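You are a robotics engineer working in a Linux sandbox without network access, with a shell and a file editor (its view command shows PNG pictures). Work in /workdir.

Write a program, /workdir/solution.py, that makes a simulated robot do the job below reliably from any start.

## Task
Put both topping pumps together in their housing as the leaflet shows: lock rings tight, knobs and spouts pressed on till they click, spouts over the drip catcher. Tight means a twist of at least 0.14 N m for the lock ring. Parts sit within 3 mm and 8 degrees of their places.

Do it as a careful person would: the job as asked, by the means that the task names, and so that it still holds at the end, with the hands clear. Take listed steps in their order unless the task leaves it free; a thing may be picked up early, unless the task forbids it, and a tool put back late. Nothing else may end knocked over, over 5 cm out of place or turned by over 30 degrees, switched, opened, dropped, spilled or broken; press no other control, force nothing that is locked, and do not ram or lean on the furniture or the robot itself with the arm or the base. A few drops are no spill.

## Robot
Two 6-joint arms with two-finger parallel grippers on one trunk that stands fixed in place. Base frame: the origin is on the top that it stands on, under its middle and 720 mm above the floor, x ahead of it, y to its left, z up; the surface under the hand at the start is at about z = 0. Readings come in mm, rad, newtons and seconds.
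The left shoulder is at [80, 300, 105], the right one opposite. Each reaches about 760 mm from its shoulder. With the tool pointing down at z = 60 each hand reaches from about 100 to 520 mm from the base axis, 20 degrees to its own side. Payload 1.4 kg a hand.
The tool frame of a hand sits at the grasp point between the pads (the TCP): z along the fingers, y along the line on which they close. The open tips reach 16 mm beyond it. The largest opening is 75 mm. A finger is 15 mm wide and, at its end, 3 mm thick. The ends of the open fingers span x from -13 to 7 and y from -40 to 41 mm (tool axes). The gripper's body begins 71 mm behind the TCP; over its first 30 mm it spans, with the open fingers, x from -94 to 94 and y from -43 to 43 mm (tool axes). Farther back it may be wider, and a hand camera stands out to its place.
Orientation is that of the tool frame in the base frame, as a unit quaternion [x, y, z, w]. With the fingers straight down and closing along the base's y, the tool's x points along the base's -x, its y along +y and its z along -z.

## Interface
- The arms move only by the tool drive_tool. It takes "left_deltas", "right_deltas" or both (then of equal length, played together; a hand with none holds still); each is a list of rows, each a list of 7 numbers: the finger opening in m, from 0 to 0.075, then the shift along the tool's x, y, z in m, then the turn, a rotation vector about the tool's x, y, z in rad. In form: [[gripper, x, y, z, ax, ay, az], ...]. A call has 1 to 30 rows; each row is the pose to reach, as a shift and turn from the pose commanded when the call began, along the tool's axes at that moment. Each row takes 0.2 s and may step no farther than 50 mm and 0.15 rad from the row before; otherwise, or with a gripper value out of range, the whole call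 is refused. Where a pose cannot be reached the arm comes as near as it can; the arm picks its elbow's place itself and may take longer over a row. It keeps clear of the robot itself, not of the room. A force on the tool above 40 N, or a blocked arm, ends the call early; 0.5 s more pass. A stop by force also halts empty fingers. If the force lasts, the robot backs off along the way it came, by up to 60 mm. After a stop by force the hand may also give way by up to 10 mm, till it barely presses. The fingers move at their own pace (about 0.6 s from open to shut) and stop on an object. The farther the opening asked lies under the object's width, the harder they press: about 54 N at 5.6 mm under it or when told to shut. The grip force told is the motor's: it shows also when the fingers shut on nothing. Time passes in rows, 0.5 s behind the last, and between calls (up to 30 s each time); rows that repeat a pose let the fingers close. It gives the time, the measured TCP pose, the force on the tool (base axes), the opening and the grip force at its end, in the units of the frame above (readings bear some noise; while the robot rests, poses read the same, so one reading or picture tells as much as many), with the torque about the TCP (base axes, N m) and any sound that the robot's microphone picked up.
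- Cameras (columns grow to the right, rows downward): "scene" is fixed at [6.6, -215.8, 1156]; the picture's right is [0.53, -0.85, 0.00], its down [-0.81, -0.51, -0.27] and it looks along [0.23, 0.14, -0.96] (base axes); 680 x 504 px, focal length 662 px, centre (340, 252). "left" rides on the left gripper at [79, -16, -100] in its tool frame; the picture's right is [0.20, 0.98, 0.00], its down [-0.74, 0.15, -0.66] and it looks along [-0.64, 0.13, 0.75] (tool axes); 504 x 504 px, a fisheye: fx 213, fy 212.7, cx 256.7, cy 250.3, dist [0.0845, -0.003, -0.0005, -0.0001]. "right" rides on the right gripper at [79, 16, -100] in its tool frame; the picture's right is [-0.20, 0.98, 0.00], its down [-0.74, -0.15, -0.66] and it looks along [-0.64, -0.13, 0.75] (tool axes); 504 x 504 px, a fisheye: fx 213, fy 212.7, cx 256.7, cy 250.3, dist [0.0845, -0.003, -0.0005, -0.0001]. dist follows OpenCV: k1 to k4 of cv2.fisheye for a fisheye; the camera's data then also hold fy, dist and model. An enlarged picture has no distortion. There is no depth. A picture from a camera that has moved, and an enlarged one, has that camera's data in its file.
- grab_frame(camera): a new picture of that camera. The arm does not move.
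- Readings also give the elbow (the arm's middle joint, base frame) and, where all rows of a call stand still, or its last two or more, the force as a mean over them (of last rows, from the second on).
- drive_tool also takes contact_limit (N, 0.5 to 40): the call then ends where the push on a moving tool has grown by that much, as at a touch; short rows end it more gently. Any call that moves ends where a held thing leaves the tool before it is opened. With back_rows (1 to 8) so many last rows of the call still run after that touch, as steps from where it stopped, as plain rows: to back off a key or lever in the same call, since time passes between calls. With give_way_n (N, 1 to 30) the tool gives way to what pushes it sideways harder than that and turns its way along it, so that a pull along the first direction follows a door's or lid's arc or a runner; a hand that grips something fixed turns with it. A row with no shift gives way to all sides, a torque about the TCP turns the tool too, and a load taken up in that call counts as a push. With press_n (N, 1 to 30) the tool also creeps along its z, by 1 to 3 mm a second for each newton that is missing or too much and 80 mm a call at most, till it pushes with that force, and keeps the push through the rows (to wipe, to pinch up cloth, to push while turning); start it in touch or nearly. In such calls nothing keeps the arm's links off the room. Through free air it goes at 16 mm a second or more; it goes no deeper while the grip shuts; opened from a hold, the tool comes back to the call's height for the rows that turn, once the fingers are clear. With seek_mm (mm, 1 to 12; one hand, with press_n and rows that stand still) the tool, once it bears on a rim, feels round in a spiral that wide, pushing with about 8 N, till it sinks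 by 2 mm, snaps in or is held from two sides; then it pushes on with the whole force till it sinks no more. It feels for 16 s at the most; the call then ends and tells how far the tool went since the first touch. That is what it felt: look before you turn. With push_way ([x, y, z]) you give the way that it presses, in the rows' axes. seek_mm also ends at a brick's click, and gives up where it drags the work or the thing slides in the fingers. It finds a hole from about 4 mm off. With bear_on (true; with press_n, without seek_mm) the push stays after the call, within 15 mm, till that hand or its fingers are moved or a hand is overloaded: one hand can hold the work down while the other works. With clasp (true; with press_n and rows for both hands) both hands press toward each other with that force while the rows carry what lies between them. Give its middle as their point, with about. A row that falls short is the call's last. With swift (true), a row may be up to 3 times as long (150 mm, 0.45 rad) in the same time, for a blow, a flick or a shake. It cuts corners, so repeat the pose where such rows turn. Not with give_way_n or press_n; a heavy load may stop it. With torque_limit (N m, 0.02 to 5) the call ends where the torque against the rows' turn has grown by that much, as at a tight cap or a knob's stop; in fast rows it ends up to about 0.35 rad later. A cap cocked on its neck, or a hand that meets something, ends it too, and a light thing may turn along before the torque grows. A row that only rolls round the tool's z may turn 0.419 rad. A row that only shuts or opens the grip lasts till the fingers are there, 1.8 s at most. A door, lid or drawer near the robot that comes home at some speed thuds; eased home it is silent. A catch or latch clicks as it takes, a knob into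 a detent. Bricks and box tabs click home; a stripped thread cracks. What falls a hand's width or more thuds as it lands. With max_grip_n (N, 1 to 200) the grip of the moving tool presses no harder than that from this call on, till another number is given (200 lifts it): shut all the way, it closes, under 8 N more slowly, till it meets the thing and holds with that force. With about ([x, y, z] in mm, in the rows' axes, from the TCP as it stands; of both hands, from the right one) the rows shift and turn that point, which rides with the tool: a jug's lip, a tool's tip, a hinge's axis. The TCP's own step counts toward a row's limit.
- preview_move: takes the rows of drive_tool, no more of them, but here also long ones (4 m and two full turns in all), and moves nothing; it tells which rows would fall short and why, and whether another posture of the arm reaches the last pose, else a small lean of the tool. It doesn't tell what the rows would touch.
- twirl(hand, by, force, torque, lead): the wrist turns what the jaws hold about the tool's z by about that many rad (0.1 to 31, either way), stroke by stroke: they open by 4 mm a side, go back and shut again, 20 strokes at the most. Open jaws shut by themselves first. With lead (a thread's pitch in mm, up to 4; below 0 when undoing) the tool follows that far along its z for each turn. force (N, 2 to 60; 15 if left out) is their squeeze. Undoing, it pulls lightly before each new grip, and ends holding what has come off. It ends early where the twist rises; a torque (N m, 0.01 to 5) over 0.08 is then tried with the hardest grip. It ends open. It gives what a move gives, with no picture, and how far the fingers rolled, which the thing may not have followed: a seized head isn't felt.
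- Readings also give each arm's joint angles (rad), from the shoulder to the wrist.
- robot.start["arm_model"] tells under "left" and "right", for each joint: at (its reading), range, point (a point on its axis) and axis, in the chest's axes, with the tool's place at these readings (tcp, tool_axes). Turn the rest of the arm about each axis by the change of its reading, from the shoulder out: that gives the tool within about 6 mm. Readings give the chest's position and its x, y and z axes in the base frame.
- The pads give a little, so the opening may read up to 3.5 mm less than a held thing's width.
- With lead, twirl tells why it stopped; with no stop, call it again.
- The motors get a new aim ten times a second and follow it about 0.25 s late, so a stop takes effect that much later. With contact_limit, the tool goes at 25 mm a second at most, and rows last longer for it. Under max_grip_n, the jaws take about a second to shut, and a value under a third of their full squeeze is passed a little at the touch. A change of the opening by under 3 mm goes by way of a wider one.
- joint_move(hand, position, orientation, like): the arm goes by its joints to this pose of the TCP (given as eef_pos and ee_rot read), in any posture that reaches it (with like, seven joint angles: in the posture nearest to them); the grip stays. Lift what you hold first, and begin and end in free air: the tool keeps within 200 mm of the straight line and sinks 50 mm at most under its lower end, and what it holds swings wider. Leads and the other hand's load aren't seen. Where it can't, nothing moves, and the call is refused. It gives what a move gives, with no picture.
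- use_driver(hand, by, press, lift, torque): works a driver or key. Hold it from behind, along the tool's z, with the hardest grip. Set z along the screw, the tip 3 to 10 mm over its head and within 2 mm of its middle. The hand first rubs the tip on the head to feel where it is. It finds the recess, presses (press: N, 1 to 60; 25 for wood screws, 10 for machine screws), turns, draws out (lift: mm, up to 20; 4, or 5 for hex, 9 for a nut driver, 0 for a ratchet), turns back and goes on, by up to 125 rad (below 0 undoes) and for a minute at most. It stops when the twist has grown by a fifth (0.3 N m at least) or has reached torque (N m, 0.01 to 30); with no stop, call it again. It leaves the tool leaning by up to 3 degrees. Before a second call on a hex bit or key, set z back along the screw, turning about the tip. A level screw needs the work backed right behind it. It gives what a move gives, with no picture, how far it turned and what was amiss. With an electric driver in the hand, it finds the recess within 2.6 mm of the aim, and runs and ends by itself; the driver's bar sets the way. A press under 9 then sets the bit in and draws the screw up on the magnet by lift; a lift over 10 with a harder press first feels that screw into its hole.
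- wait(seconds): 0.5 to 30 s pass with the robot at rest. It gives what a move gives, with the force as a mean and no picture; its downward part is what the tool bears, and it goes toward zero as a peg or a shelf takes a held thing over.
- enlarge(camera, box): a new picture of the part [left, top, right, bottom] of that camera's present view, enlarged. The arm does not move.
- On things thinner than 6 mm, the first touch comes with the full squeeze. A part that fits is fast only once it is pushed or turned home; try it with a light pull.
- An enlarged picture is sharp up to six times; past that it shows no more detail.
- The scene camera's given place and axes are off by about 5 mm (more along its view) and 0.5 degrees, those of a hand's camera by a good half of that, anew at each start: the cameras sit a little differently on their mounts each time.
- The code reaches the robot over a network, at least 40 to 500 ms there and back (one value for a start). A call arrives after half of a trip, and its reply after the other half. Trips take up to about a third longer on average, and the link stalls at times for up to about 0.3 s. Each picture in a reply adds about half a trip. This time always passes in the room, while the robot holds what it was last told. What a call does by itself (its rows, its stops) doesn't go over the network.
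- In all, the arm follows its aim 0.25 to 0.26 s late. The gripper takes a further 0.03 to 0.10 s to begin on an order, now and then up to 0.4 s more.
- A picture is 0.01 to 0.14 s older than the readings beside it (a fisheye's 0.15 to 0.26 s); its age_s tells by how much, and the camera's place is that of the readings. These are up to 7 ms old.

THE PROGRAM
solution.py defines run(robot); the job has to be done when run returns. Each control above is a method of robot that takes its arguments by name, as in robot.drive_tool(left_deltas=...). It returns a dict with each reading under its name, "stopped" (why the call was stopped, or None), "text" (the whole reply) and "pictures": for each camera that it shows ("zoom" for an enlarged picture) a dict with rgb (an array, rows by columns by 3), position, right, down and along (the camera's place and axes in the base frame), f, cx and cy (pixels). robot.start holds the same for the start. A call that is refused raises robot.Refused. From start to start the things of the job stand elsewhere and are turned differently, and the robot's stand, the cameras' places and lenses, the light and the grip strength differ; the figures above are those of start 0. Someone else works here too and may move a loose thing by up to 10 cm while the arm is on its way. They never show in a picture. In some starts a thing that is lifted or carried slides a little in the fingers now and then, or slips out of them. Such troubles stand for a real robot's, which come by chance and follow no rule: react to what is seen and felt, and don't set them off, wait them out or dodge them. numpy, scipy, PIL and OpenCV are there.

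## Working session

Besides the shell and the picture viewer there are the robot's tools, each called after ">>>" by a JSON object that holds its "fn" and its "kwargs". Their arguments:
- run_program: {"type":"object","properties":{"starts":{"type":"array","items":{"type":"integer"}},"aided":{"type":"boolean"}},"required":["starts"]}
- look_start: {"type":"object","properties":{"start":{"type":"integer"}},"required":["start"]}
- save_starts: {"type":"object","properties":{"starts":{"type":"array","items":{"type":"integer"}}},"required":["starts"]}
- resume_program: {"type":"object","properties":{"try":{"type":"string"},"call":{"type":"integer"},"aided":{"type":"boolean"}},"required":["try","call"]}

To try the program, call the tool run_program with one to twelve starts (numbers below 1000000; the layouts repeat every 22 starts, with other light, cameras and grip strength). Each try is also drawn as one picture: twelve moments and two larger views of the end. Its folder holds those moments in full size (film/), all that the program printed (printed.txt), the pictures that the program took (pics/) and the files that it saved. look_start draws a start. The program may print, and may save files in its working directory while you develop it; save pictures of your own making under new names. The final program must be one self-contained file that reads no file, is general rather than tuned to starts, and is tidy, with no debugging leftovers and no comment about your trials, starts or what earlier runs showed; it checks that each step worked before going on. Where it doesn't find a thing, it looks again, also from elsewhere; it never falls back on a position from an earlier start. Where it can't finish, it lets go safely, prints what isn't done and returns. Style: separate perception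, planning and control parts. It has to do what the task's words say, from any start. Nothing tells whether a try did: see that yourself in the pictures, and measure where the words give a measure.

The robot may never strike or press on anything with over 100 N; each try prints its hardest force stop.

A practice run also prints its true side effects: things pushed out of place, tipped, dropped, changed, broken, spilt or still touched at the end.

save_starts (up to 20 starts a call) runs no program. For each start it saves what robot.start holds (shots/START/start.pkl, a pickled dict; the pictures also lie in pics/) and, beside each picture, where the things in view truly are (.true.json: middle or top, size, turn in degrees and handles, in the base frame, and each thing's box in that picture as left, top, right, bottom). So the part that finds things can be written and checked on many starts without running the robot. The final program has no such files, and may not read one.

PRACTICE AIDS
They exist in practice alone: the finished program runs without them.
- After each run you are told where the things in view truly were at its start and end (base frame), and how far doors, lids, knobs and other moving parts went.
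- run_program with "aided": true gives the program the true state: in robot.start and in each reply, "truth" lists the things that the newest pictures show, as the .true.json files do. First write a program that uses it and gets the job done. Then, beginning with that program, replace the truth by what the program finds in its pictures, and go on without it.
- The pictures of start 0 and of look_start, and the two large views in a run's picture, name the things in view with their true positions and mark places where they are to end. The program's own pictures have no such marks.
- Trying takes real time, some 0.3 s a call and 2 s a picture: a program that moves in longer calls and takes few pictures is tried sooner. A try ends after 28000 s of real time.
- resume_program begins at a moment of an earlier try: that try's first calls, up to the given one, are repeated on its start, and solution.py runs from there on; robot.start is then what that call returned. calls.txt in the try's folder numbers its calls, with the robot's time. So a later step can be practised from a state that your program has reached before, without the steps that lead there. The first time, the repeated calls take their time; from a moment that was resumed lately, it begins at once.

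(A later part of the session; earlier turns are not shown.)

```bash
cd /workdir; sed -n 1,240p synth.py | cut -c1-420; df -h /workdir | tail -1
```

```text
import sys,time,pickle,cv2,numpy as np,glr,models,kin
from OpenGL.GL import *
from PIL import Image
from kin import rot,pose,inv,Rot
from models import box,rev,loft,rr,xf,tube
from kps import KP,CLS
cv2.setNumThreads(0)
rng=np.random.default_rng(int(sys.argv[1]) if __name__=='__main__' else 0);U=rng.uniform;Nn=rng.normal;ch=lambda p:rng.random()<p
LU=lambda a,b:np.exp(U(np.log(a),np.log(b)))
MATS='steel wire chrome white black ringblack red brown blue teal leaflet robot redlabel brownlabel seam table armwhite plate mast junk'.split()
VS='''#version 330
layout(location=0) in vec3 p;layout(location=1) in vec3 n;layout(location=2) in float m;
uniform mat4 VP,M;uniform vec4 A[20];uniform vec2 B[20];out vec3 P,N,L;flat out vec4 a;flat out vec3 b;out float d;
void main(){L=p;P=(M*vec4(p,1)).xyz;N=mat3(M)*n;int i=int(m+.5);a=A[i];b=vec3(B[i],m);gl_Position=VP*vec4(P,1);d=gl_Position.w;}'''
FS='''#version 330
in vec3 P,N,L;flat in vec4 a;flat in vec3 b;in float d;uniform float id;uniform sampler2D leaf,lab,noi;
layout(location=0) out vec4 o;layout(location=1) out vec4 g;layout(location=2) out vec4 h;
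void main(){vec3 c=a.rgb;int m=int(b.z+.5);
 if(m==10){if(abs(L.y+96.5-L.z*193./265.)<.5&&abs(L.x)<209.9){vec3 t=texture(leaf,vec2(L.x/420.+.5,1.-L.z/265.)).rgb;c*=t*t*1.9;}}
 else if(m==12||m==13){c=mix(c,vec3(.7),pow(texture(lab,vec2((L.x-sign(L.x)*11.8)/160.4+.5,(71.4-L.z)/28.6)).r,2.));}
 else if(b.y>0.){c*=1.+b.y*(textureLod(noi,m==15?L.xy/400.:vec2((L.x+L.y*.3)/2500.,(L.z+L.y*.7)/150.),0.).r-.5);}
 o=vec4(c,id);g=vec4(normalize(N),d);h=vec4(a.a,b.x,0,0);}'''
QV='#version 330\nout vec2 uv;void main(){uv=vec2(gl_VertexID==1?2:0,gl_VertexID==2?2:0);gl_Position=vec4(uv*2.-1.,0,1);}'
QF='''#version 330
in vec2 uv;uniform sampler2D G0,G1,G2,sky,gnd;uniform mat4 C;uniform vec4 ao,probe;uniform vec3 LD[3],LC[3],amb;uniform vec2 k;out vec4 o;
void main(){vec4 a=texture(G0,uv),g=texture(G1,uv);vec2 h=texture(G2,uv).xy;if(g.w==0.){o=vec4(0);return;}
 vec3 X=vec3((uv-.5)*k.x,1)*g.w,P=(C*vec4(X,1)).xyz,V=normalize(C[3].xyz-P),N=g.xyz;if(dot(N,V)<-.3)N=-N;vec3 n=N*mat3(C);
 float s=0.,ph=fract(52.98*fract(dot(floor(gl_FragCoord.xy/ao.w),vec2(.0671,.00584))))*ao.z;
 vec2 e=vec2(cos(ph+k.y),sin(ph+k.y));mat2 tw=mat2(-.737,.675,-.675,-.737);
 for(int i=0;i<12;i++){float r=(float(i)+.5+ph*.1)/12.;vec2 q=uv+e*r*r*ao.x/g.w/k.x;e=tw*e;float w=textureLod(G1,q,0.).w;vec3 D=vec3((clamp(q,0.,1.)-.5)*k.x,1)*w-X;float l=length(D);s+=max(0.,dot(D,n)/(l+1.)-.08)*max(0.,1.-l/(2.*ao.x));}
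 float O=exp(-s*ao.y);
 vec3 R=reflect(-V,N),Q=mix(probe.xyz,P+vec3(0,0,15),probe.w);float lod=h.y*9.;
 vec3 E=textureLod(sky,.5+.5*R.xy/(1.+abs(R.z)),lod).rgb;vec2 t=Q.xy+R.xy*Q.z/max(-R.z,.25);
 E=mix(E,amb*textureLod(gnd,t/1600.+.5,lod*.7).rgb,smoothstep(-.02-h.y*.8,.02+h.y*.8,-R.z-.12));
 vec3 I=amb*mix(textureLod(gnd,(Q.xy+N.xy*170.)/1600.+.5,4.).rgb*.8,vec3(1),pow(.5+.5*clamp(N.z,-.999,1.),1.6)),S=vec3(0);float al=max(h.y*h.y,.03);al*=al;
 for(int i=0;i<3;i++){float l=max(0.,dot(N,LD[i])),c=dot(N,normalize(LD[i]+V)),dd=c*c*(al-1.)+1.;I+=LC[i]*l;S+=LC[i]*l*min(al/(dd*dd)*.25,12.);}
 vec3 F=mix(vec3(.04),a.rgb,h.x);F+=(1.-F)*pow(1.-clamp(dot(N,V),0.,.999),5.)*(1.-h.y)*.7;
 o=vec4(a.rgb*(1.-h.x)*I+F*(E+S),O);}'''
PG=glr.program(VS,FS);PQ=glr.program(QV,QF);_l={}
def loc(p,n):
    if (p,n) not in _l: _l[p,n]=glGetUniformLocation(p,n)
    return _l[p,n]
TEX={}
def tex(unit,im,wrap=GL_CLAMP_TO_EDGE):
    glActiveTexture(GL_TEXTURE0+unit)
    if unit not in TEX: TEX[unit]=glGenTextures(1)
    glBindTexture(GL_TEXTURE_2D,TEX[unit]);u=im.dtype=='u1';im=np.ascontiguousarray(np.dstack([im,im[...,0]]))
    glTexImage2D(GL_TEXTURE_2D,0,GL_RGBA8 if u else GL_RGBA32F,im.shape[1],im.shape[0],0,GL_RGBA,GL_UNSIGNED_BYTE if u else GL_FLOAT,im);glGenerateMipmap(GL_TEXTURE_2D)
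    for k,v in[(GL_TEXTURE_MIN_FILTER,GL_LINEAR_MIPMAP_NEAREST),(GL_TEXTURE_MAG_FILTER,GL_LINEAR),(GL_TEXTURE_WRAP_S,wrap),(GL_TEXTURE_WRAP_T,wrap)]: glTexParameteri(GL_TEXTURE_2D,k,v)
tex(5,np.array(Image.open('/workdir/assets/leaflet.png')));tex(6,np.array(Image.open('/workdir/assets/labels.png')))
n=cv2.GaussianBlur(Nn(size=(256,256)),(0,0),.6)*40+128
for i in range(50): cv2.ellipse(n,tuple(rng.integers(0,256,2).tolist()),(int(U(0,3)),int(U(0,1.5))),U(0,180),0,360,U(170,255),-1)
tex(7,np.dstack([n.clip(0,255).astype('u1')]*3),GL_REPEAT)
glUseProgram(PG);[glUniform1i(loc(PG,k),i) for k,i in(('leaf',5),('lab',6),('noi',7))]
glUseProgram(PQ);[glUniform1i(loc(PQ,k),i) for i,k in enumerate('G0 G1 G2 sky gnd'.split())]
BG=np.load('/workdir/assets/bg.npy')
MESH={k:[glr.Mesh(models.build(k),MATS)] for k in 'housing jar catcher body spout plunger ring red brown spring ball leaflet finger palm'.split()}
KPV={}
for k in('blue','teal'):
    MESH[k]=[]
    for i in range(8):
        p=dict(models.PAR['board'])
        for a in 'ch ah bh hh sh'.split(): p[a]=8+(p[a]-8)*U(.8,1.25)
        for a,b in(('cr','ci'),('ar','ai'),('hr','hi'),('sr','si'),('rw','nw'),('rh','nz'),('br','rd')): s=U(.93,1.07);p[a]*=s;p[b]*=s
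        m=glr.Mesh(models.build(k,p),MATS);MESH[k].append(m);zs=[7.5]*4+[p[a] for a in 'ch ah bh hh sh'.split()]+[p['rh']-2];KPV[m]=[(n,(q[0],q[1],z),r) for (n,q,r),z in zip(KP[k],zs)]
def mk(parts): return glr.Mesh([(m[0],m[1],mat) for m,mat in parts],MATS)
cylx=lambda r,a,b,c=(0,0,0):xf(rev([(r,a),(r,b)],n=20),pose(rot(1,np.pi/2),c));cyly=lambda r,a,b,c=(0,0,0):xf(rev([(r,a),(r,b)],n=20),pose(rot(0,-np.pi/2),c))
CAM={'left':pose(np.array([[.2,.98,0],[-.74,.15,-.66],[-.64,.13,.75]]).T,(79,-16,-100)),'right':pose(np.array([[-.2,.98,0],[-.74,-.15,-.66],[-.64,-.13,.75]]).T,(79,16,-100))}
for a,C in CAM.items():
    C[:3,:3]=Rot.from_matrix(C[:3,:3]).as_matrix();MESH['cam'+a]=[mk([(xf(box(-11,11,-11,11,-23,-1),C),'robot'),(tube([(-15,0,-120),(C@[0,0,-14,1])[:3]],7,4,(0,1,1)),'robot')])]
MESH['l4']=[mk([(cylx(29,-100,-32,(0,0,74)),'robot'),(box(-70,20,-35,-25,-25,80),'robot'),(cyly(29,-30,30),'robot')])]
MESH['l3']=[mk([(loft([rr(-60-w,-60+w,-w,w,z,8) for z,w in[(45,32),(90,24),(170,22),(220,30)]],1,1),'armwhite'),(box(-92,0,22,45,-25,50),'robot'),(box(-92,0,-45,-22,-25,50),'robot')])]
MESH['l2']=[mk([(loft([rr(-w,w,-w,w,z,8) for z,w in[(50,32),(90,25),(170,25),(215,32)]],1,1),'armwhite'),(cyly(32,-30,30,(0,0,264)),'robot'),(box(-32,32,-32,32,215,260),'robot'),(box(-32,32,-32,32,0,50),'robot'),(cyly(33,-45,45),'robot')])]
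MESH['base']=[mk([(rev([(42,3),(38,12),(36,55),(44,58),(44,75)],n=12),'robot'),(loft([rr(-35,35,-100,100,z,6) for z in(0,2)],1,1),'plate')]+[(rev([(3.3,2),(3.3,2.1)],(x,y,0),12),'table') for x in(-20,20) for y in(-90,-50,50,90)])]
MESH['mast']=[mk([(rev([(52,0),(52,30),(48,32)]),'steel'),(loft([rr(-37,37,-37,37,z,10) for z in(30,50)],1,1),'mast'),(rev([(33,50),(33,70)]),'mast'),(box(-24,24,-24,24,70,100),'robot'),(tube([(0,0,90),(-120,0,700)],19,16,(0,1,0)),'mast')])]
MESH['table']=[mk([(loft([rr(-140,660,-600,600,z,10) for z in(-30,0)],1,1),'table')])]
MESH['junk']=[mk([((box(0,U(5,50),0,U(5,50),0,U(3,40)) if ch(.5) else rev([(r,0),(r*U(.5,1),U(3,50))])),str(rng.choice(['junk','junk','robot','armwhite','mast'])))]) for r in U(3,28,24)]
def rz(a): return pose(rot(2,a))
def tr(x,y,z): return pose(p=(x,y,z))
def jit(p,a): return pose(Rot.from_rotvec(Nn(0,a,3)).as_matrix(),Nn(0,p,3))
spin=lambda:rz(U(0,7))
RAD=dict(ball=10,spring=16,plunger=16,ring=25,red=19,brown=19,spout=36,body=52,jar=55,catcher=75)
def lying(k):
    if ch(.06): return Rot.random(random_state=rng).as_matrix()
    if k=='spout' and ch(.85): return rot(1,rng.choice([-1,1])*np.radians(92))@jit(0,.05 if ch(.6) else .3)[:3,:3]
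    if k in('spring','plunger','body','jar') and ch(.1 if k=='jar' else .3): return rot(0,np.radians(96 if k=='plunger' else 90 if k!='body' else U(55,95)))@rot(2,U(0,7) if k!='jar' else np.pi/2)
    if k in('red','brown','ring') and ch(.25): return rot(0,np.pi if ch(.7) else 1.05)
    return rot(0,U(.05,.3))@rot(2,U(0,7)) if ch(.2) else np.eye(3)
DOWN=pose(np.diag([-1.,1,-1]))
def grasp(k):
    "tool in the part's frame, and the opening"
    t=pose(rot(1,Nn(0,.25) if ch(.35) else U(-1.6,1.6) if ch(.5) else U(-1,1)));fl=rz(np.pi*rng.integers(2))
    if k=='spout':
        if ch(.5): return tr(0,-U(0,45),48)@fl@DOWN@t,11
        if ch(.5): return tr(0,0,U(15,35))@spin()@DOWN@pose(rot(1,rng.choice([-1,1])*U(.5,1.7))),13
        return tr(0,-U(12,45),48)@pose(rot(1,U(-1.7,1.7)))@fl@DOWN@pose(rot(1,Nn(0,.4))),11
    if k=='jar' and ch(.3): return fl@tr(28,U(-30,30),U(88,100))@rz(np.pi*rng.integers(2))@DOWN@t,2
    p,w,s=dict(ball=((0,0,U(8,17)),15,1),spring=((0,0,U(35,68)),23,1),plunger=((0,0,U(45,82)),9,1),ring=((0,0,U(9,20)),45,1),red=((0,0,U(17,28)),35,1),brown=((0,0,U(17,28)),35,1),
      body=((0,0,U(104,116)),33,1) if ch(.6) else((0,U(-40,10),U(88,97)),61,0),jar=((0,U(-30,30),U(85,102)),57,0),catcher=((U(-30,30),0,U(14,24)),51,0))[k]
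    return tr(*p)@(spin() if s else fl@rz(np.pi/2*(k=='catcher')))@DOWN@t@tr(Nn(0,1.5),0,-U(0,8)),w
def scene():
    O=[];hands=[]
    def add(k,T): O.append((k,MESH[k][rng.integers(len(MESH[k]))],T));return len(O)-1
    hy=U(-230,190);H=tr(U(180,390),hy,0)@(rz(-np.pi/2+Nn(0,.1)) if ch(.6) else spin());add('table',tr(0,hy,0));add('housing',H);add('leaflet',tr(U(540,600),hy,0)@rz(-np.pi/2+Nn(0,.06)));add('mast',tr(0,0,0))
    boards=[]
    for k,s in(('blue',1),('teal',-1)): T=tr(U(290,340),hy+s*U(235,260),0)@rz(-np.pi/2+Nn(0,.06));add(k,T);boards.append(T)
    used=[(H@[x,y,0,1])[:2].tolist()+[58] for x in(-55,0,55) for y in(-55,0,55)]+[[0,0,55],[60,300,55],[60,-300,55]]+[[570,hy+y,90] for y in(-130,0,130)];todo=[]
    st=rng.integers(0,10)
    for s,kn in((-1,'brown'),(1,'red')):
        n=max(0,st-rng.integers(2));J=H@tr(s*52,32.4,10.6)@jit(.3,.004);B=J@tr(0,16,12)@jit(.3,.004);pz=U(76,100);rn=U(99,112) if ch(.5) else 100.5
        seq=[('jar',J),('body',B),('ball',B@tr(0,0,6)),('spring',B@tr(0,0,pz-70)@spin()),('plunger',B@tr(0,0,pz)@jit(0,.02*(n==5))),('ring',B@tr(0,0,rn)@spin()),(kn,B@tr(0,0,pz+U(70,78))),('spout',B@tr(0,-54.3,91.4+U(0,5)*ch(.3))@rz(Nn(0,.1)))]
        for k,T in seq[:n]: add(k,T)
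        if n<8: todo.append(seq[n])
    T=H@tr(0,-67.5,6.2)
    if st>=8 and ch(.5): add('catcher',T)
    elif st>=7: todo.append(('catcher',T))
    loose=[]
    for k in rng.permutation(['catcher']*2+['jar']*2+['body']*3+['spout']*5+['ball','spring','plunger']*4+['ring']*3+['red','brown']*2):
        k=str(k);m=MESH[k][0];R=rot(2,U(0,7))@lying(k);r=RAD[k] if R[2,2]>.9 or k not in('spring','plunger') else 34
        for t in range(12):
            p=np.array([U(-40,620),hy+U(-560,560)]);u=np.array(used)
            if (np.linalg.norm(u[:,:2]-p,axis=1)>u[:,2]+r-3).all():
                used.append([*p,r]);z=8*any((abs((inv(b)@[*p,0,1])[:2])<(110+r*.3,140+r*.3)).all() for b in boards)-(m.tri.reshape(-1,3)@R[2]).min();loose.append(add(k,pose(R,[*(p-(R@m.c)[:2]),z])));break
    for i in range(rng.integers(5)): add('junk',tr(U(-100,620),hy+U(-560,560),0)@spin())
    for j,a in enumerate(rng.permutation(['left','right'])):
        a=str(a);add('base',tr(60,kin.BASE[a][1],0));held=None
        for t in range(30):
            mode=rng.random()
            if j==0 and todo and mode<.8:
                k,T=todo[rng.integers(len(todo))];up=U(0,1)*dict(jar=130,body=140,ball=60,spring=100,plunger=70).get(k,50);T=T@tr(0,0,up+dict(ball=100,spring=45).get(k,0))@jit(.3+up*.06,.03);G,w=grasp(k);G=T@G;held=(k,T)
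            elif mode<.4:
                k=str(rng.choice(list(RAD)));T=tr(U(100,450),hy+rng.choice([-1,1])*U(200,500),U(20,180))@spin()@pose(lying(k))@jit(0,.2);G,w=grasp(k);G=T@G;held=(k,T)
            else:
                k,m,T=O[rng.choice(loose)];held=None;w=U(min(RAD[k]*2+8,70),75);G=pose(p=(T@[*m.c,1])[:3])@spin()@DOWN@jit(0,.35)@tr(Nn(0,6),Nn(0,4),-LU(8,200)-m.rad*.6)
            if (G@CAM[a])[2,3]>30 and G[2,2]<.15 and all(np.linalg.norm(G[:3,3]-h[1][:3,3])>170 for h in hands): break
        hi=add(*held) if held else None;w+=U(-1,1);add('palm',G);ci=add('cam'+a,G);add('finger',G@tr(0,w/2,0));add('finger',G@np.diag([1.,-1,1,1])@tr(0,w/2,0))
        with np.errstate(all='ignore'): q=kin.ik(a,G)
        if np.isfinite(q).all() and abs(q[3])<2:
            F=kin.frames(a,q);add('l4',F[3]);add('l3',F[2]);add('l2',F[1])
        else:
            T=G@tr(-44,0,-166)@spin()@pose(rot(0,Nn(0,.4)))@tr(0,0,-74);add('l4',T);add('l3',T@pose(rot(1,-U(0,1.5)))@tr(60,0,-245))
        hands.append((a,G,hi,ci));P=np.array([[0,w/2,5,1],[0,-w/2,5,1],[-40,30,-40,1],[-40,-30,-40,1],[79,0,-100,1],[40,0,-50,1],[-44,0,-90,1]])@G.T
        for i in loose:
            k,m,T=O[i];V=m.tri[:,0]@T[:3,:3].T+T[:3,3]
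            if ((P[:,:3]>V.min(0))&(P[:,:3]<V.max(0))).all(1).any(): O[i]=(k,m,tr(0,0,-3000)@T)
    kp=[(i,CLS.index(n),*(T@[*p,1])[:3],r) for i,(k,m,T) in enumerate(O) if T[2,3]>-500 for n,p,r in KPV.get(m,KP.get(k,[]))]
    return O,hands,np.array(kp),boards,H
def look(boards,H):
    col=lambda c,s=.12:np.array(c)*np.exp(Nn(0,s,3))*LU(.8,1.25);g=lambda v:col([v]*3,.015);steel=g(.62);tb=g(LU(.25,.55));blue=col((.02,.11,.62));teal=col((.01,.38,.34),.08);ro=U(.25,.48)
    T=dict(steel=(steel,U(.8,1),ro,U(0,.35)),wire=(g(.7),U(.8,1),U(.2,.4),0),chrome=(g(.65),1,U(.02,.16),0),white=(col((.8,.79,.74),.02),0,U(.3,.6),0),black=(g(LU(.008,.03)),0,U(.35,.6),0),ringblack=(g(LU(.008,.035)),0,U(.3,.55),0),
      red=(col((.62,.015,.015)),0,U(.2,.4),0),brown=(col((.2,.045,.012),.08),0,U(.2,.4),0),blue=(blue,0,U(.45,.8),0),teal=(teal,0,U(.45,.8),0),leaflet=(col((.66,.65,.6),.03),0,.8,0),robot=(g(LU(.006,.04)),0,U(.35,.7),0),
      redlabel=(col((.5,.02,.025)),0,.6,0),brownlabel=(col((.11,.035,.015)),0,.6,0),seam=(steel*LU(.3,2),U(.3,1),ro,0),table=(tb,U(0,.7),U(.4,.7),U(0,.35)),armwhite=(g(.8),0,.4,0),plate=(g(LU(.03,.2)),0,.5,0),mast=(col((.05,.06,.1)),0,.4,0),junk=(col([.25]*3,.8).clip(0,.9),0,.5,0))
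    glUseProgram(PG);glUniform4fv(loc(PG,'A'),20,np.float32([[*T[m][0],T[m][1]] for m in MATS]));glUniform2fv(loc(PG,'B'),20,np.float32([T[m][2:] for m in MATS]))
    G=np.empty((128,128,3),'f4');G[:]=tb*U(.5,1.3)
    for b,c in zip(boards,(blue,teal)): cv2.fillConvexPoly(G,np.int32((np.c_[rr(-110,110,-140,140,0),np.ones(4)]@b.T)[:,:2]*.08+64),(c*U(.8,1.5)).tolist())
    for i in range(14): cv2.circle(G,tuple(rng.integers(20,120,2).tolist()),int(U(1,6)),g(LU(.02,.9)).tolist(),-1)
    tex(4,G*np.float32(U(.55,1.3)));amb=col([1,1,1],.04)*LU(.35,1)
    S=cv2.resize(backdrop(192),(128,128)).astype('f4')/255;S=S*S*U(.3,1.6);y,x=np.mgrid[-1:1:128j,-1:1:128j];w=np.clip((U(.45,.8)-np.hypot(x,y))*8,U(0,.6),1)[...,None];S=(S*(1-w)+w*col((1,.93,.85),.05)*LU(.12,.8)).astype('f4')
    for i in range(rng.integers(3,11)): cv2.ellipse(S,tuple(Nn(64,24,2).astype(int).tolist()),(int(U(2,8)),int(U(1,4))),U(0,180),0,360,(col((1,.95,.88),.06)*LU(2,22)).tolist(),-1)
    tex(3,(S*amb).astype('f4'));glUseProgram(PQ);D=Nn(0,.55,(3,3))+[0,0,1];D/=np.linalg.norm(D,axis=1)[:,None]
    glUniform3fv(loc(PQ,'LD'),3,D.astype('f4'));glUniform3fv(loc(PQ,'LC'),3,np.float32([col((1,.97,.92),.05)*LU(.03,.7) for i in range(3)]));glUniform3f(loc(PQ,'amb'),*amb);glUniform4f(loc(PQ,'probe'),*(H[:2,3]+Nn(0,80,2)),U(100,300),U(.5,1) if ch(.75) else U(0,.5))
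def backdrop(n):
    b=[np.rot90(BG[i],rng.integers(4)) for i in rng.integers(len(BG),size=4)]
    return cv2.resize(np.ascontiguousarray(b[0]) if ch(.3) else np.vstack([np.hstack(b[:2]),np.hstack(b[2:])]),(n,n))
SZ=192;TG={n:(glr.Target(n,n,3),glr.Target(n,n)) for n in(192,256)};EV=glGenVertexArrays(1)
def aim(o,p):
    z=(p-o)/np.linalg.norm(p-o);x=np.cross(z,Nn(size=3));x/=np.linalg.norm(x);return pose(np.c_[x,np.cross(z,x),z],o)
WK=dict(ball=2.5,spring=1.2,plunger=1.2,ring=1,red=.8,brown=.8,spout=.6,body=.5,jar=.3,catcher=.4,housing=.6,teal=.12,blue=.12,leaflet=.25,finger=.5)
def view(O,hands,kp,H):
    w=np.array([WK[O[int(i)][0]] for i in kp[:,0]])*np.where((np.linalg.norm(kp[:,2:4]-H[:2,3],axis=1)<130)&(kp[:,4]>100),3,1);skip=-1
    if ch(.36):
        a,G,hi,skip=hands[rng.integers(2)];C=G@CAM[a]@jit(2,.01);o=C[:3,3];X=(kp[:,2:5]-o)@C[:3,:3];d=np.linalg.norm(X,axis=1);w=w*(X[:,2]>.55*d)*(X[:,1]<.35*d)/d**3*np.where(kp[:,0]==hi,3,1)+1e-15
        p=kp[rng.choice(len(kp),p=w/w.sum()),2:5];d=np.linalg.norm(p-o);f=U(200,270) if ch(.6) else max(210,d/LU(.33,1))
    else:
        p=kp[rng.choice(len(kp),p=w/w.sum()),2:5]
        if ch(.55): d=LU(160,600);el=np.arcsin(U(.15,1));f=U(200,270) if ch(.6) else max(210,d/LU(.4,1.2))
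        else: d=U(850,2000);el=np.arcsin(U(.5,1));f=d/LU(.4,2.2)
        az=U(0,7);o=p+d*np.array([np.cos(az)*np.cos(el),np.sin(az)*np.cos(el),np.sin(el)])
    C=aim(o,p);return aim(o,p+C[:3,:2]@U(-60,60,2)*d/f),f,skip
GY,GX=np.mgrid[:SZ,:SZ].astype('f4')-(SZ-1)/2
def render(O,kp,C,f,skip):
    fish=f<400;n=256 if fish or ch(.4) else 192;r=SZ/2/f;k=2*r/(1-r*r/2) if fish else 2*r;fp=n/k;A,B=TG[n];Ci=inv(C)
    A.use();glUseProgram(PG);glUniformMatrix4fv(loc(PG,'VP'),1,True,(glr.proj(fp,n/2,n/2,n,n)@Ci).astype('f4'))
    c=np.array([T[:3,:3]@m.c+T[:3,3] for _,m,T in O])@Ci[:3,:3].T+Ci[:3,3]
    for i in np.argsort(c[:,2]+1e4*(np.arange(len(O))==0)):
        _,m,T=O[i]
        if i==skip or (abs(c[i,:2]).max()-c[i,2]*k/2)/np.hypot(1,k/2)>m.rad: continue
        glUniformMatrix4fv(loc(PG,'M'),1,True,T.astype('f4'));glUniform1f(loc(PG,'id'),i+1);m.draw()
    B.use();glUseProgram(PQ)
    for i in range(3): glActiveTexture(GL_TEXTURE0+i);glBindTexture(GL_TEXTURE_2D,A.tex[i])
    glUniformMatrix4fv(loc(PQ,'C'),1,True,C.astype('f4'));glUniform2f(loc(PQ,'k'),k,U(0,7));glUniform4f(loc(PQ,'ao'),LU(18,110),U(.25,1.1),6.28,rng.choice([1,1,2]));glBindVertexArray(EV);glDrawArrays(GL_TRIANGLES,0,3)
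    im=B.read();ids=A.read(0)[...,3];g=A.read(1);D=np.ascontiguousarray(g[...,3]);L=[]
    X=kp[:,2:5]@Ci[:3,:3].T+Ci[:3,3];d=np.linalg.norm(X,axis=1);up=fp*X[:,:2]/X[:,2:]+(n-1)/2;uo=(2*f*X[:,:2]/(d+X[:,2])[:,None] if fish else f*X[:,:2]/X[:,2:])+(SZ-1)/2
    for j in np.nonzero((X[:,2]>25)&(abs(uo-(SZ-1)/2)<SZ/2+3).all(1))[0]:
        rho=kp[j,5];s=X[j,2]/fp;a,b=np.clip(up[j]-rho/s*1.2,0,n).astype(int),np.clip(up[j]+rho/s*1.2+2,0,n).astype(int);y,x=np.nonzero(ids[a[1]:b[1],a[0]:b[0]]==kp[j,0]+1);y+=a[1];x+=a[0];z=D[y,x]
        v=(((x-(n-1)/2)*z/fp-X[j,0])**2+((y-(n-1)/2)*z/fp-X[j,1])**2+(z-X[j,2])**2<rho*rho).sum()*s*s/(np.pi*rho*rho);sc=(d[j]+X[j,2])/2/f if fish else X[j,2]/f
        if v>.025 and sc<5: L.append((kp[j,1],*uo[j],sc,v>.09 and sc<2.8))
    if not any(l[4] for l in L) and ch(.9): return
    ao=cv2.bilateralFilter(np.ascontiguousarray(im[...,3]),5,.35,3) if ch(.5) else cv2.GaussianBlur(np.ascontiguousarray(im[...,3]),(0,0),U(.8,2))
    ao=ao*np.exp(cv2.resize(Nn(0,U(0,.22),(rng.integers(2,7),)*2).astype('f4'),(n,n),interpolation=cv2.INTER_CUBIC))
    if ch(.6):
        e=np.zeros((n,n),'f4');N=g[...,:3];e[1:,1:]=(np.einsum('ijk,ijk->ij',N[1:,1:],N[:-1,:-1])<.6)&(ids[1:,1:]==ids[:-1,:-1]);ao*=np.exp(e*(rng.random((n,n),'f4')<U(.2,.8))*np.float32(U(-.7,.7)))
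    im=cv2.cvtColor(im,cv2.COLOR_RGBA2RGB)*cv2.merge([ao]*3);fg=ids>0
    if fg.mean()<.05: return
    im*=np.float32(LU(.45,1.7)/(.35**.35*(im[::4,::4][fg[::4,::4]].mean()+.03)**.65)*.42)
    im=cv2.max(im,1e-5);im=im*(2.51*im+.03)/(im*(2.43*im+.59)+.14) if ch(.6) else im*1.25/(1+.3*im)
    im=cv2.convertScaleAbs(cv2.pow(im,1/U(1.25,2.1)),alpha=255)
    if not fg.all(): im=np.where(fg[...,None],im,backdrop(n))
    if fish: s=fp/f/(1-(GX*GX+GY*GY)/(4*f*f));im=cv2.remap(im,(GX*s+(n-1)/2).astype('f4'),(GY*s+(n-1)/2).astype('f4'),cv2.INTER_LINEAR,borderMode=cv2.BORDER_REPLICATE)
    elif n!=SZ: im=cv2.resize(im,(SZ,SZ),interpolation=cv2.INTER_AREA)
    return im,np.float32(L).reshape(-1,5)
def stream():
    while 1:
        O,hands,kp,boards,H=scene()
        for i in range(12):
            if i%4==0: look(boards,H)
            r=render(O,kp,*view(O,hands,kp,H))
            if r: yield r
def draw(im,L,s=2):
    im=cv2.resize(im,None,fx=s,fy=s,interpolation=cv2.INTER_CUBIC)
    for c,u,v,sc,ok in L: p=(int((u+.5)*s),int((v+.5)*s));cv2.circle(im,p,2,(255,0,255) if ok else(255,255,0),-1);cv2.putText(im,str(int(c)),p,0,.35,(0,255,0))
    return im
if __name__=='__main__':
    n=int(sys.argv[2]);S=stream();t=time.time()
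    if n<100:
        from mont import mont
        R=[next(S) for i in range(n*3)];print((time.time()-t)/n/3);mont([draw(*r,1.5) for r in R[::3]],'/tmp/m.png',6)
    else:
        for b in range(n//1000):
            R=[next(S) for i in range(1000)];pickle.dump([(cv2.imencode('.jpg',im[...,::-1],[cv2.IMWRITE_JPEG_QUALITY,95,cv2.IMWRITE_JPEG_SAMPLING_FACTOR,cv2.IMWRITE_JPEG_SAMPLING_FACTOR_444])[1].tobytes(),L) for im,L in R],open(f'/workdir/data/s{sys.argv[1]}_{b}.pkl','wb'));print(b,time.time()-t,flush=True)
/dev/vda        252G   16G   66G  20% /
```

```bash
cd /workdir; tail -3 train4.log; tail -3 label.log; ps aux | grep -E "train|label|synth" | grep -v grep | cut -c1-200; ls; wc -l src/*.py; free -m
```

```text
5405s it 14068 heat 2.032 err 1.074 scale 0.141 aux 1.705 gn 182.3 w 309
5705s it 14799 heat 2.031 err 1.076 scale 0.141 aux 1.702 gn 189.6 w 311
6006s it 15338 heat 2.009 err 1.074 scale 0.139 aux 1.701 gn 184.2 w 311
leaflet [ 614. -202.  -13.] 0.15 {'red': 0.03, 'bro': 0.34} 023:148 372 views 1025 crops 15887 labels
leaflet [ 610. -129.   -3.] 0.16 {'bro': 0.31, 'red': -0.01} 023:144 465 views 1113 crops 17793 labels
leaflet [610. 153.  -4.] 0.15 {'bro': 0.34, 'red': 0.07} 023:153 366 views 1007 crops 17125 labels
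__pycache__
assets
bg.py
build.py
cfg.json
crop.py
ctl.txt
data
dev.py
e.py
ed.py
ema.npy
ema_a.npy
ema_b.npy
evalnet.py
exp_cal.py
fitshape.py
geo_pics.py
glenv.sh
glr.py
guard_all.pkl
guard_rows.pkl
harness.py
kin.py
kps.py
label.log
label.py
layouts.py
leaffit.py
lg.py
mkassets.py
mksurvey.py
models.py
mont.py
moved.py
nn.py
nn_old.py
par.json
pics
q4.sh
rect.py
rl.py
runs
shots
showval.py
sol.py
sol_a.py
sol_old.py
solution.py
src
start0
stub.py
synth.py
t_arms.py
t_ball.py
t_cal.py
t_cal2.py
t_fail.py
t_g2.py
t_g3.py
t_g4.py
t_g5.py
t_g6.py
t_g7.py
t_gap.py
t_goal.py
t_guard.py
t_k.py
t_near.py
t_ov.py
t_path.py
t_plan.py
t_servo.py
t_survey.py
t_tmp.py
t_tray.py
t_tta.py
ta.log
tb.log
tr.py
train.py
train1.log
train2.log
train3.log
train4.log
train_old.py
w1.npy
w1_old.npy
w2.npy
w2_start.npy
w3.npy
w3_start.npy
w4.npy
w4_start.npy
weights.txt
x_guard.py
x_mix.py
x_ring.py
x_tour.py
   313 src/0_models.py
   687 src/1_perception.py
   623 src/2_planning.py
   129 src/3_control.py
   659 src/4_task.py
  2411 total
               total        used        free      shared  buff/cache   available
Mem:            3984        2068         161          15        2010        1916
Swap:              0           0           0
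```

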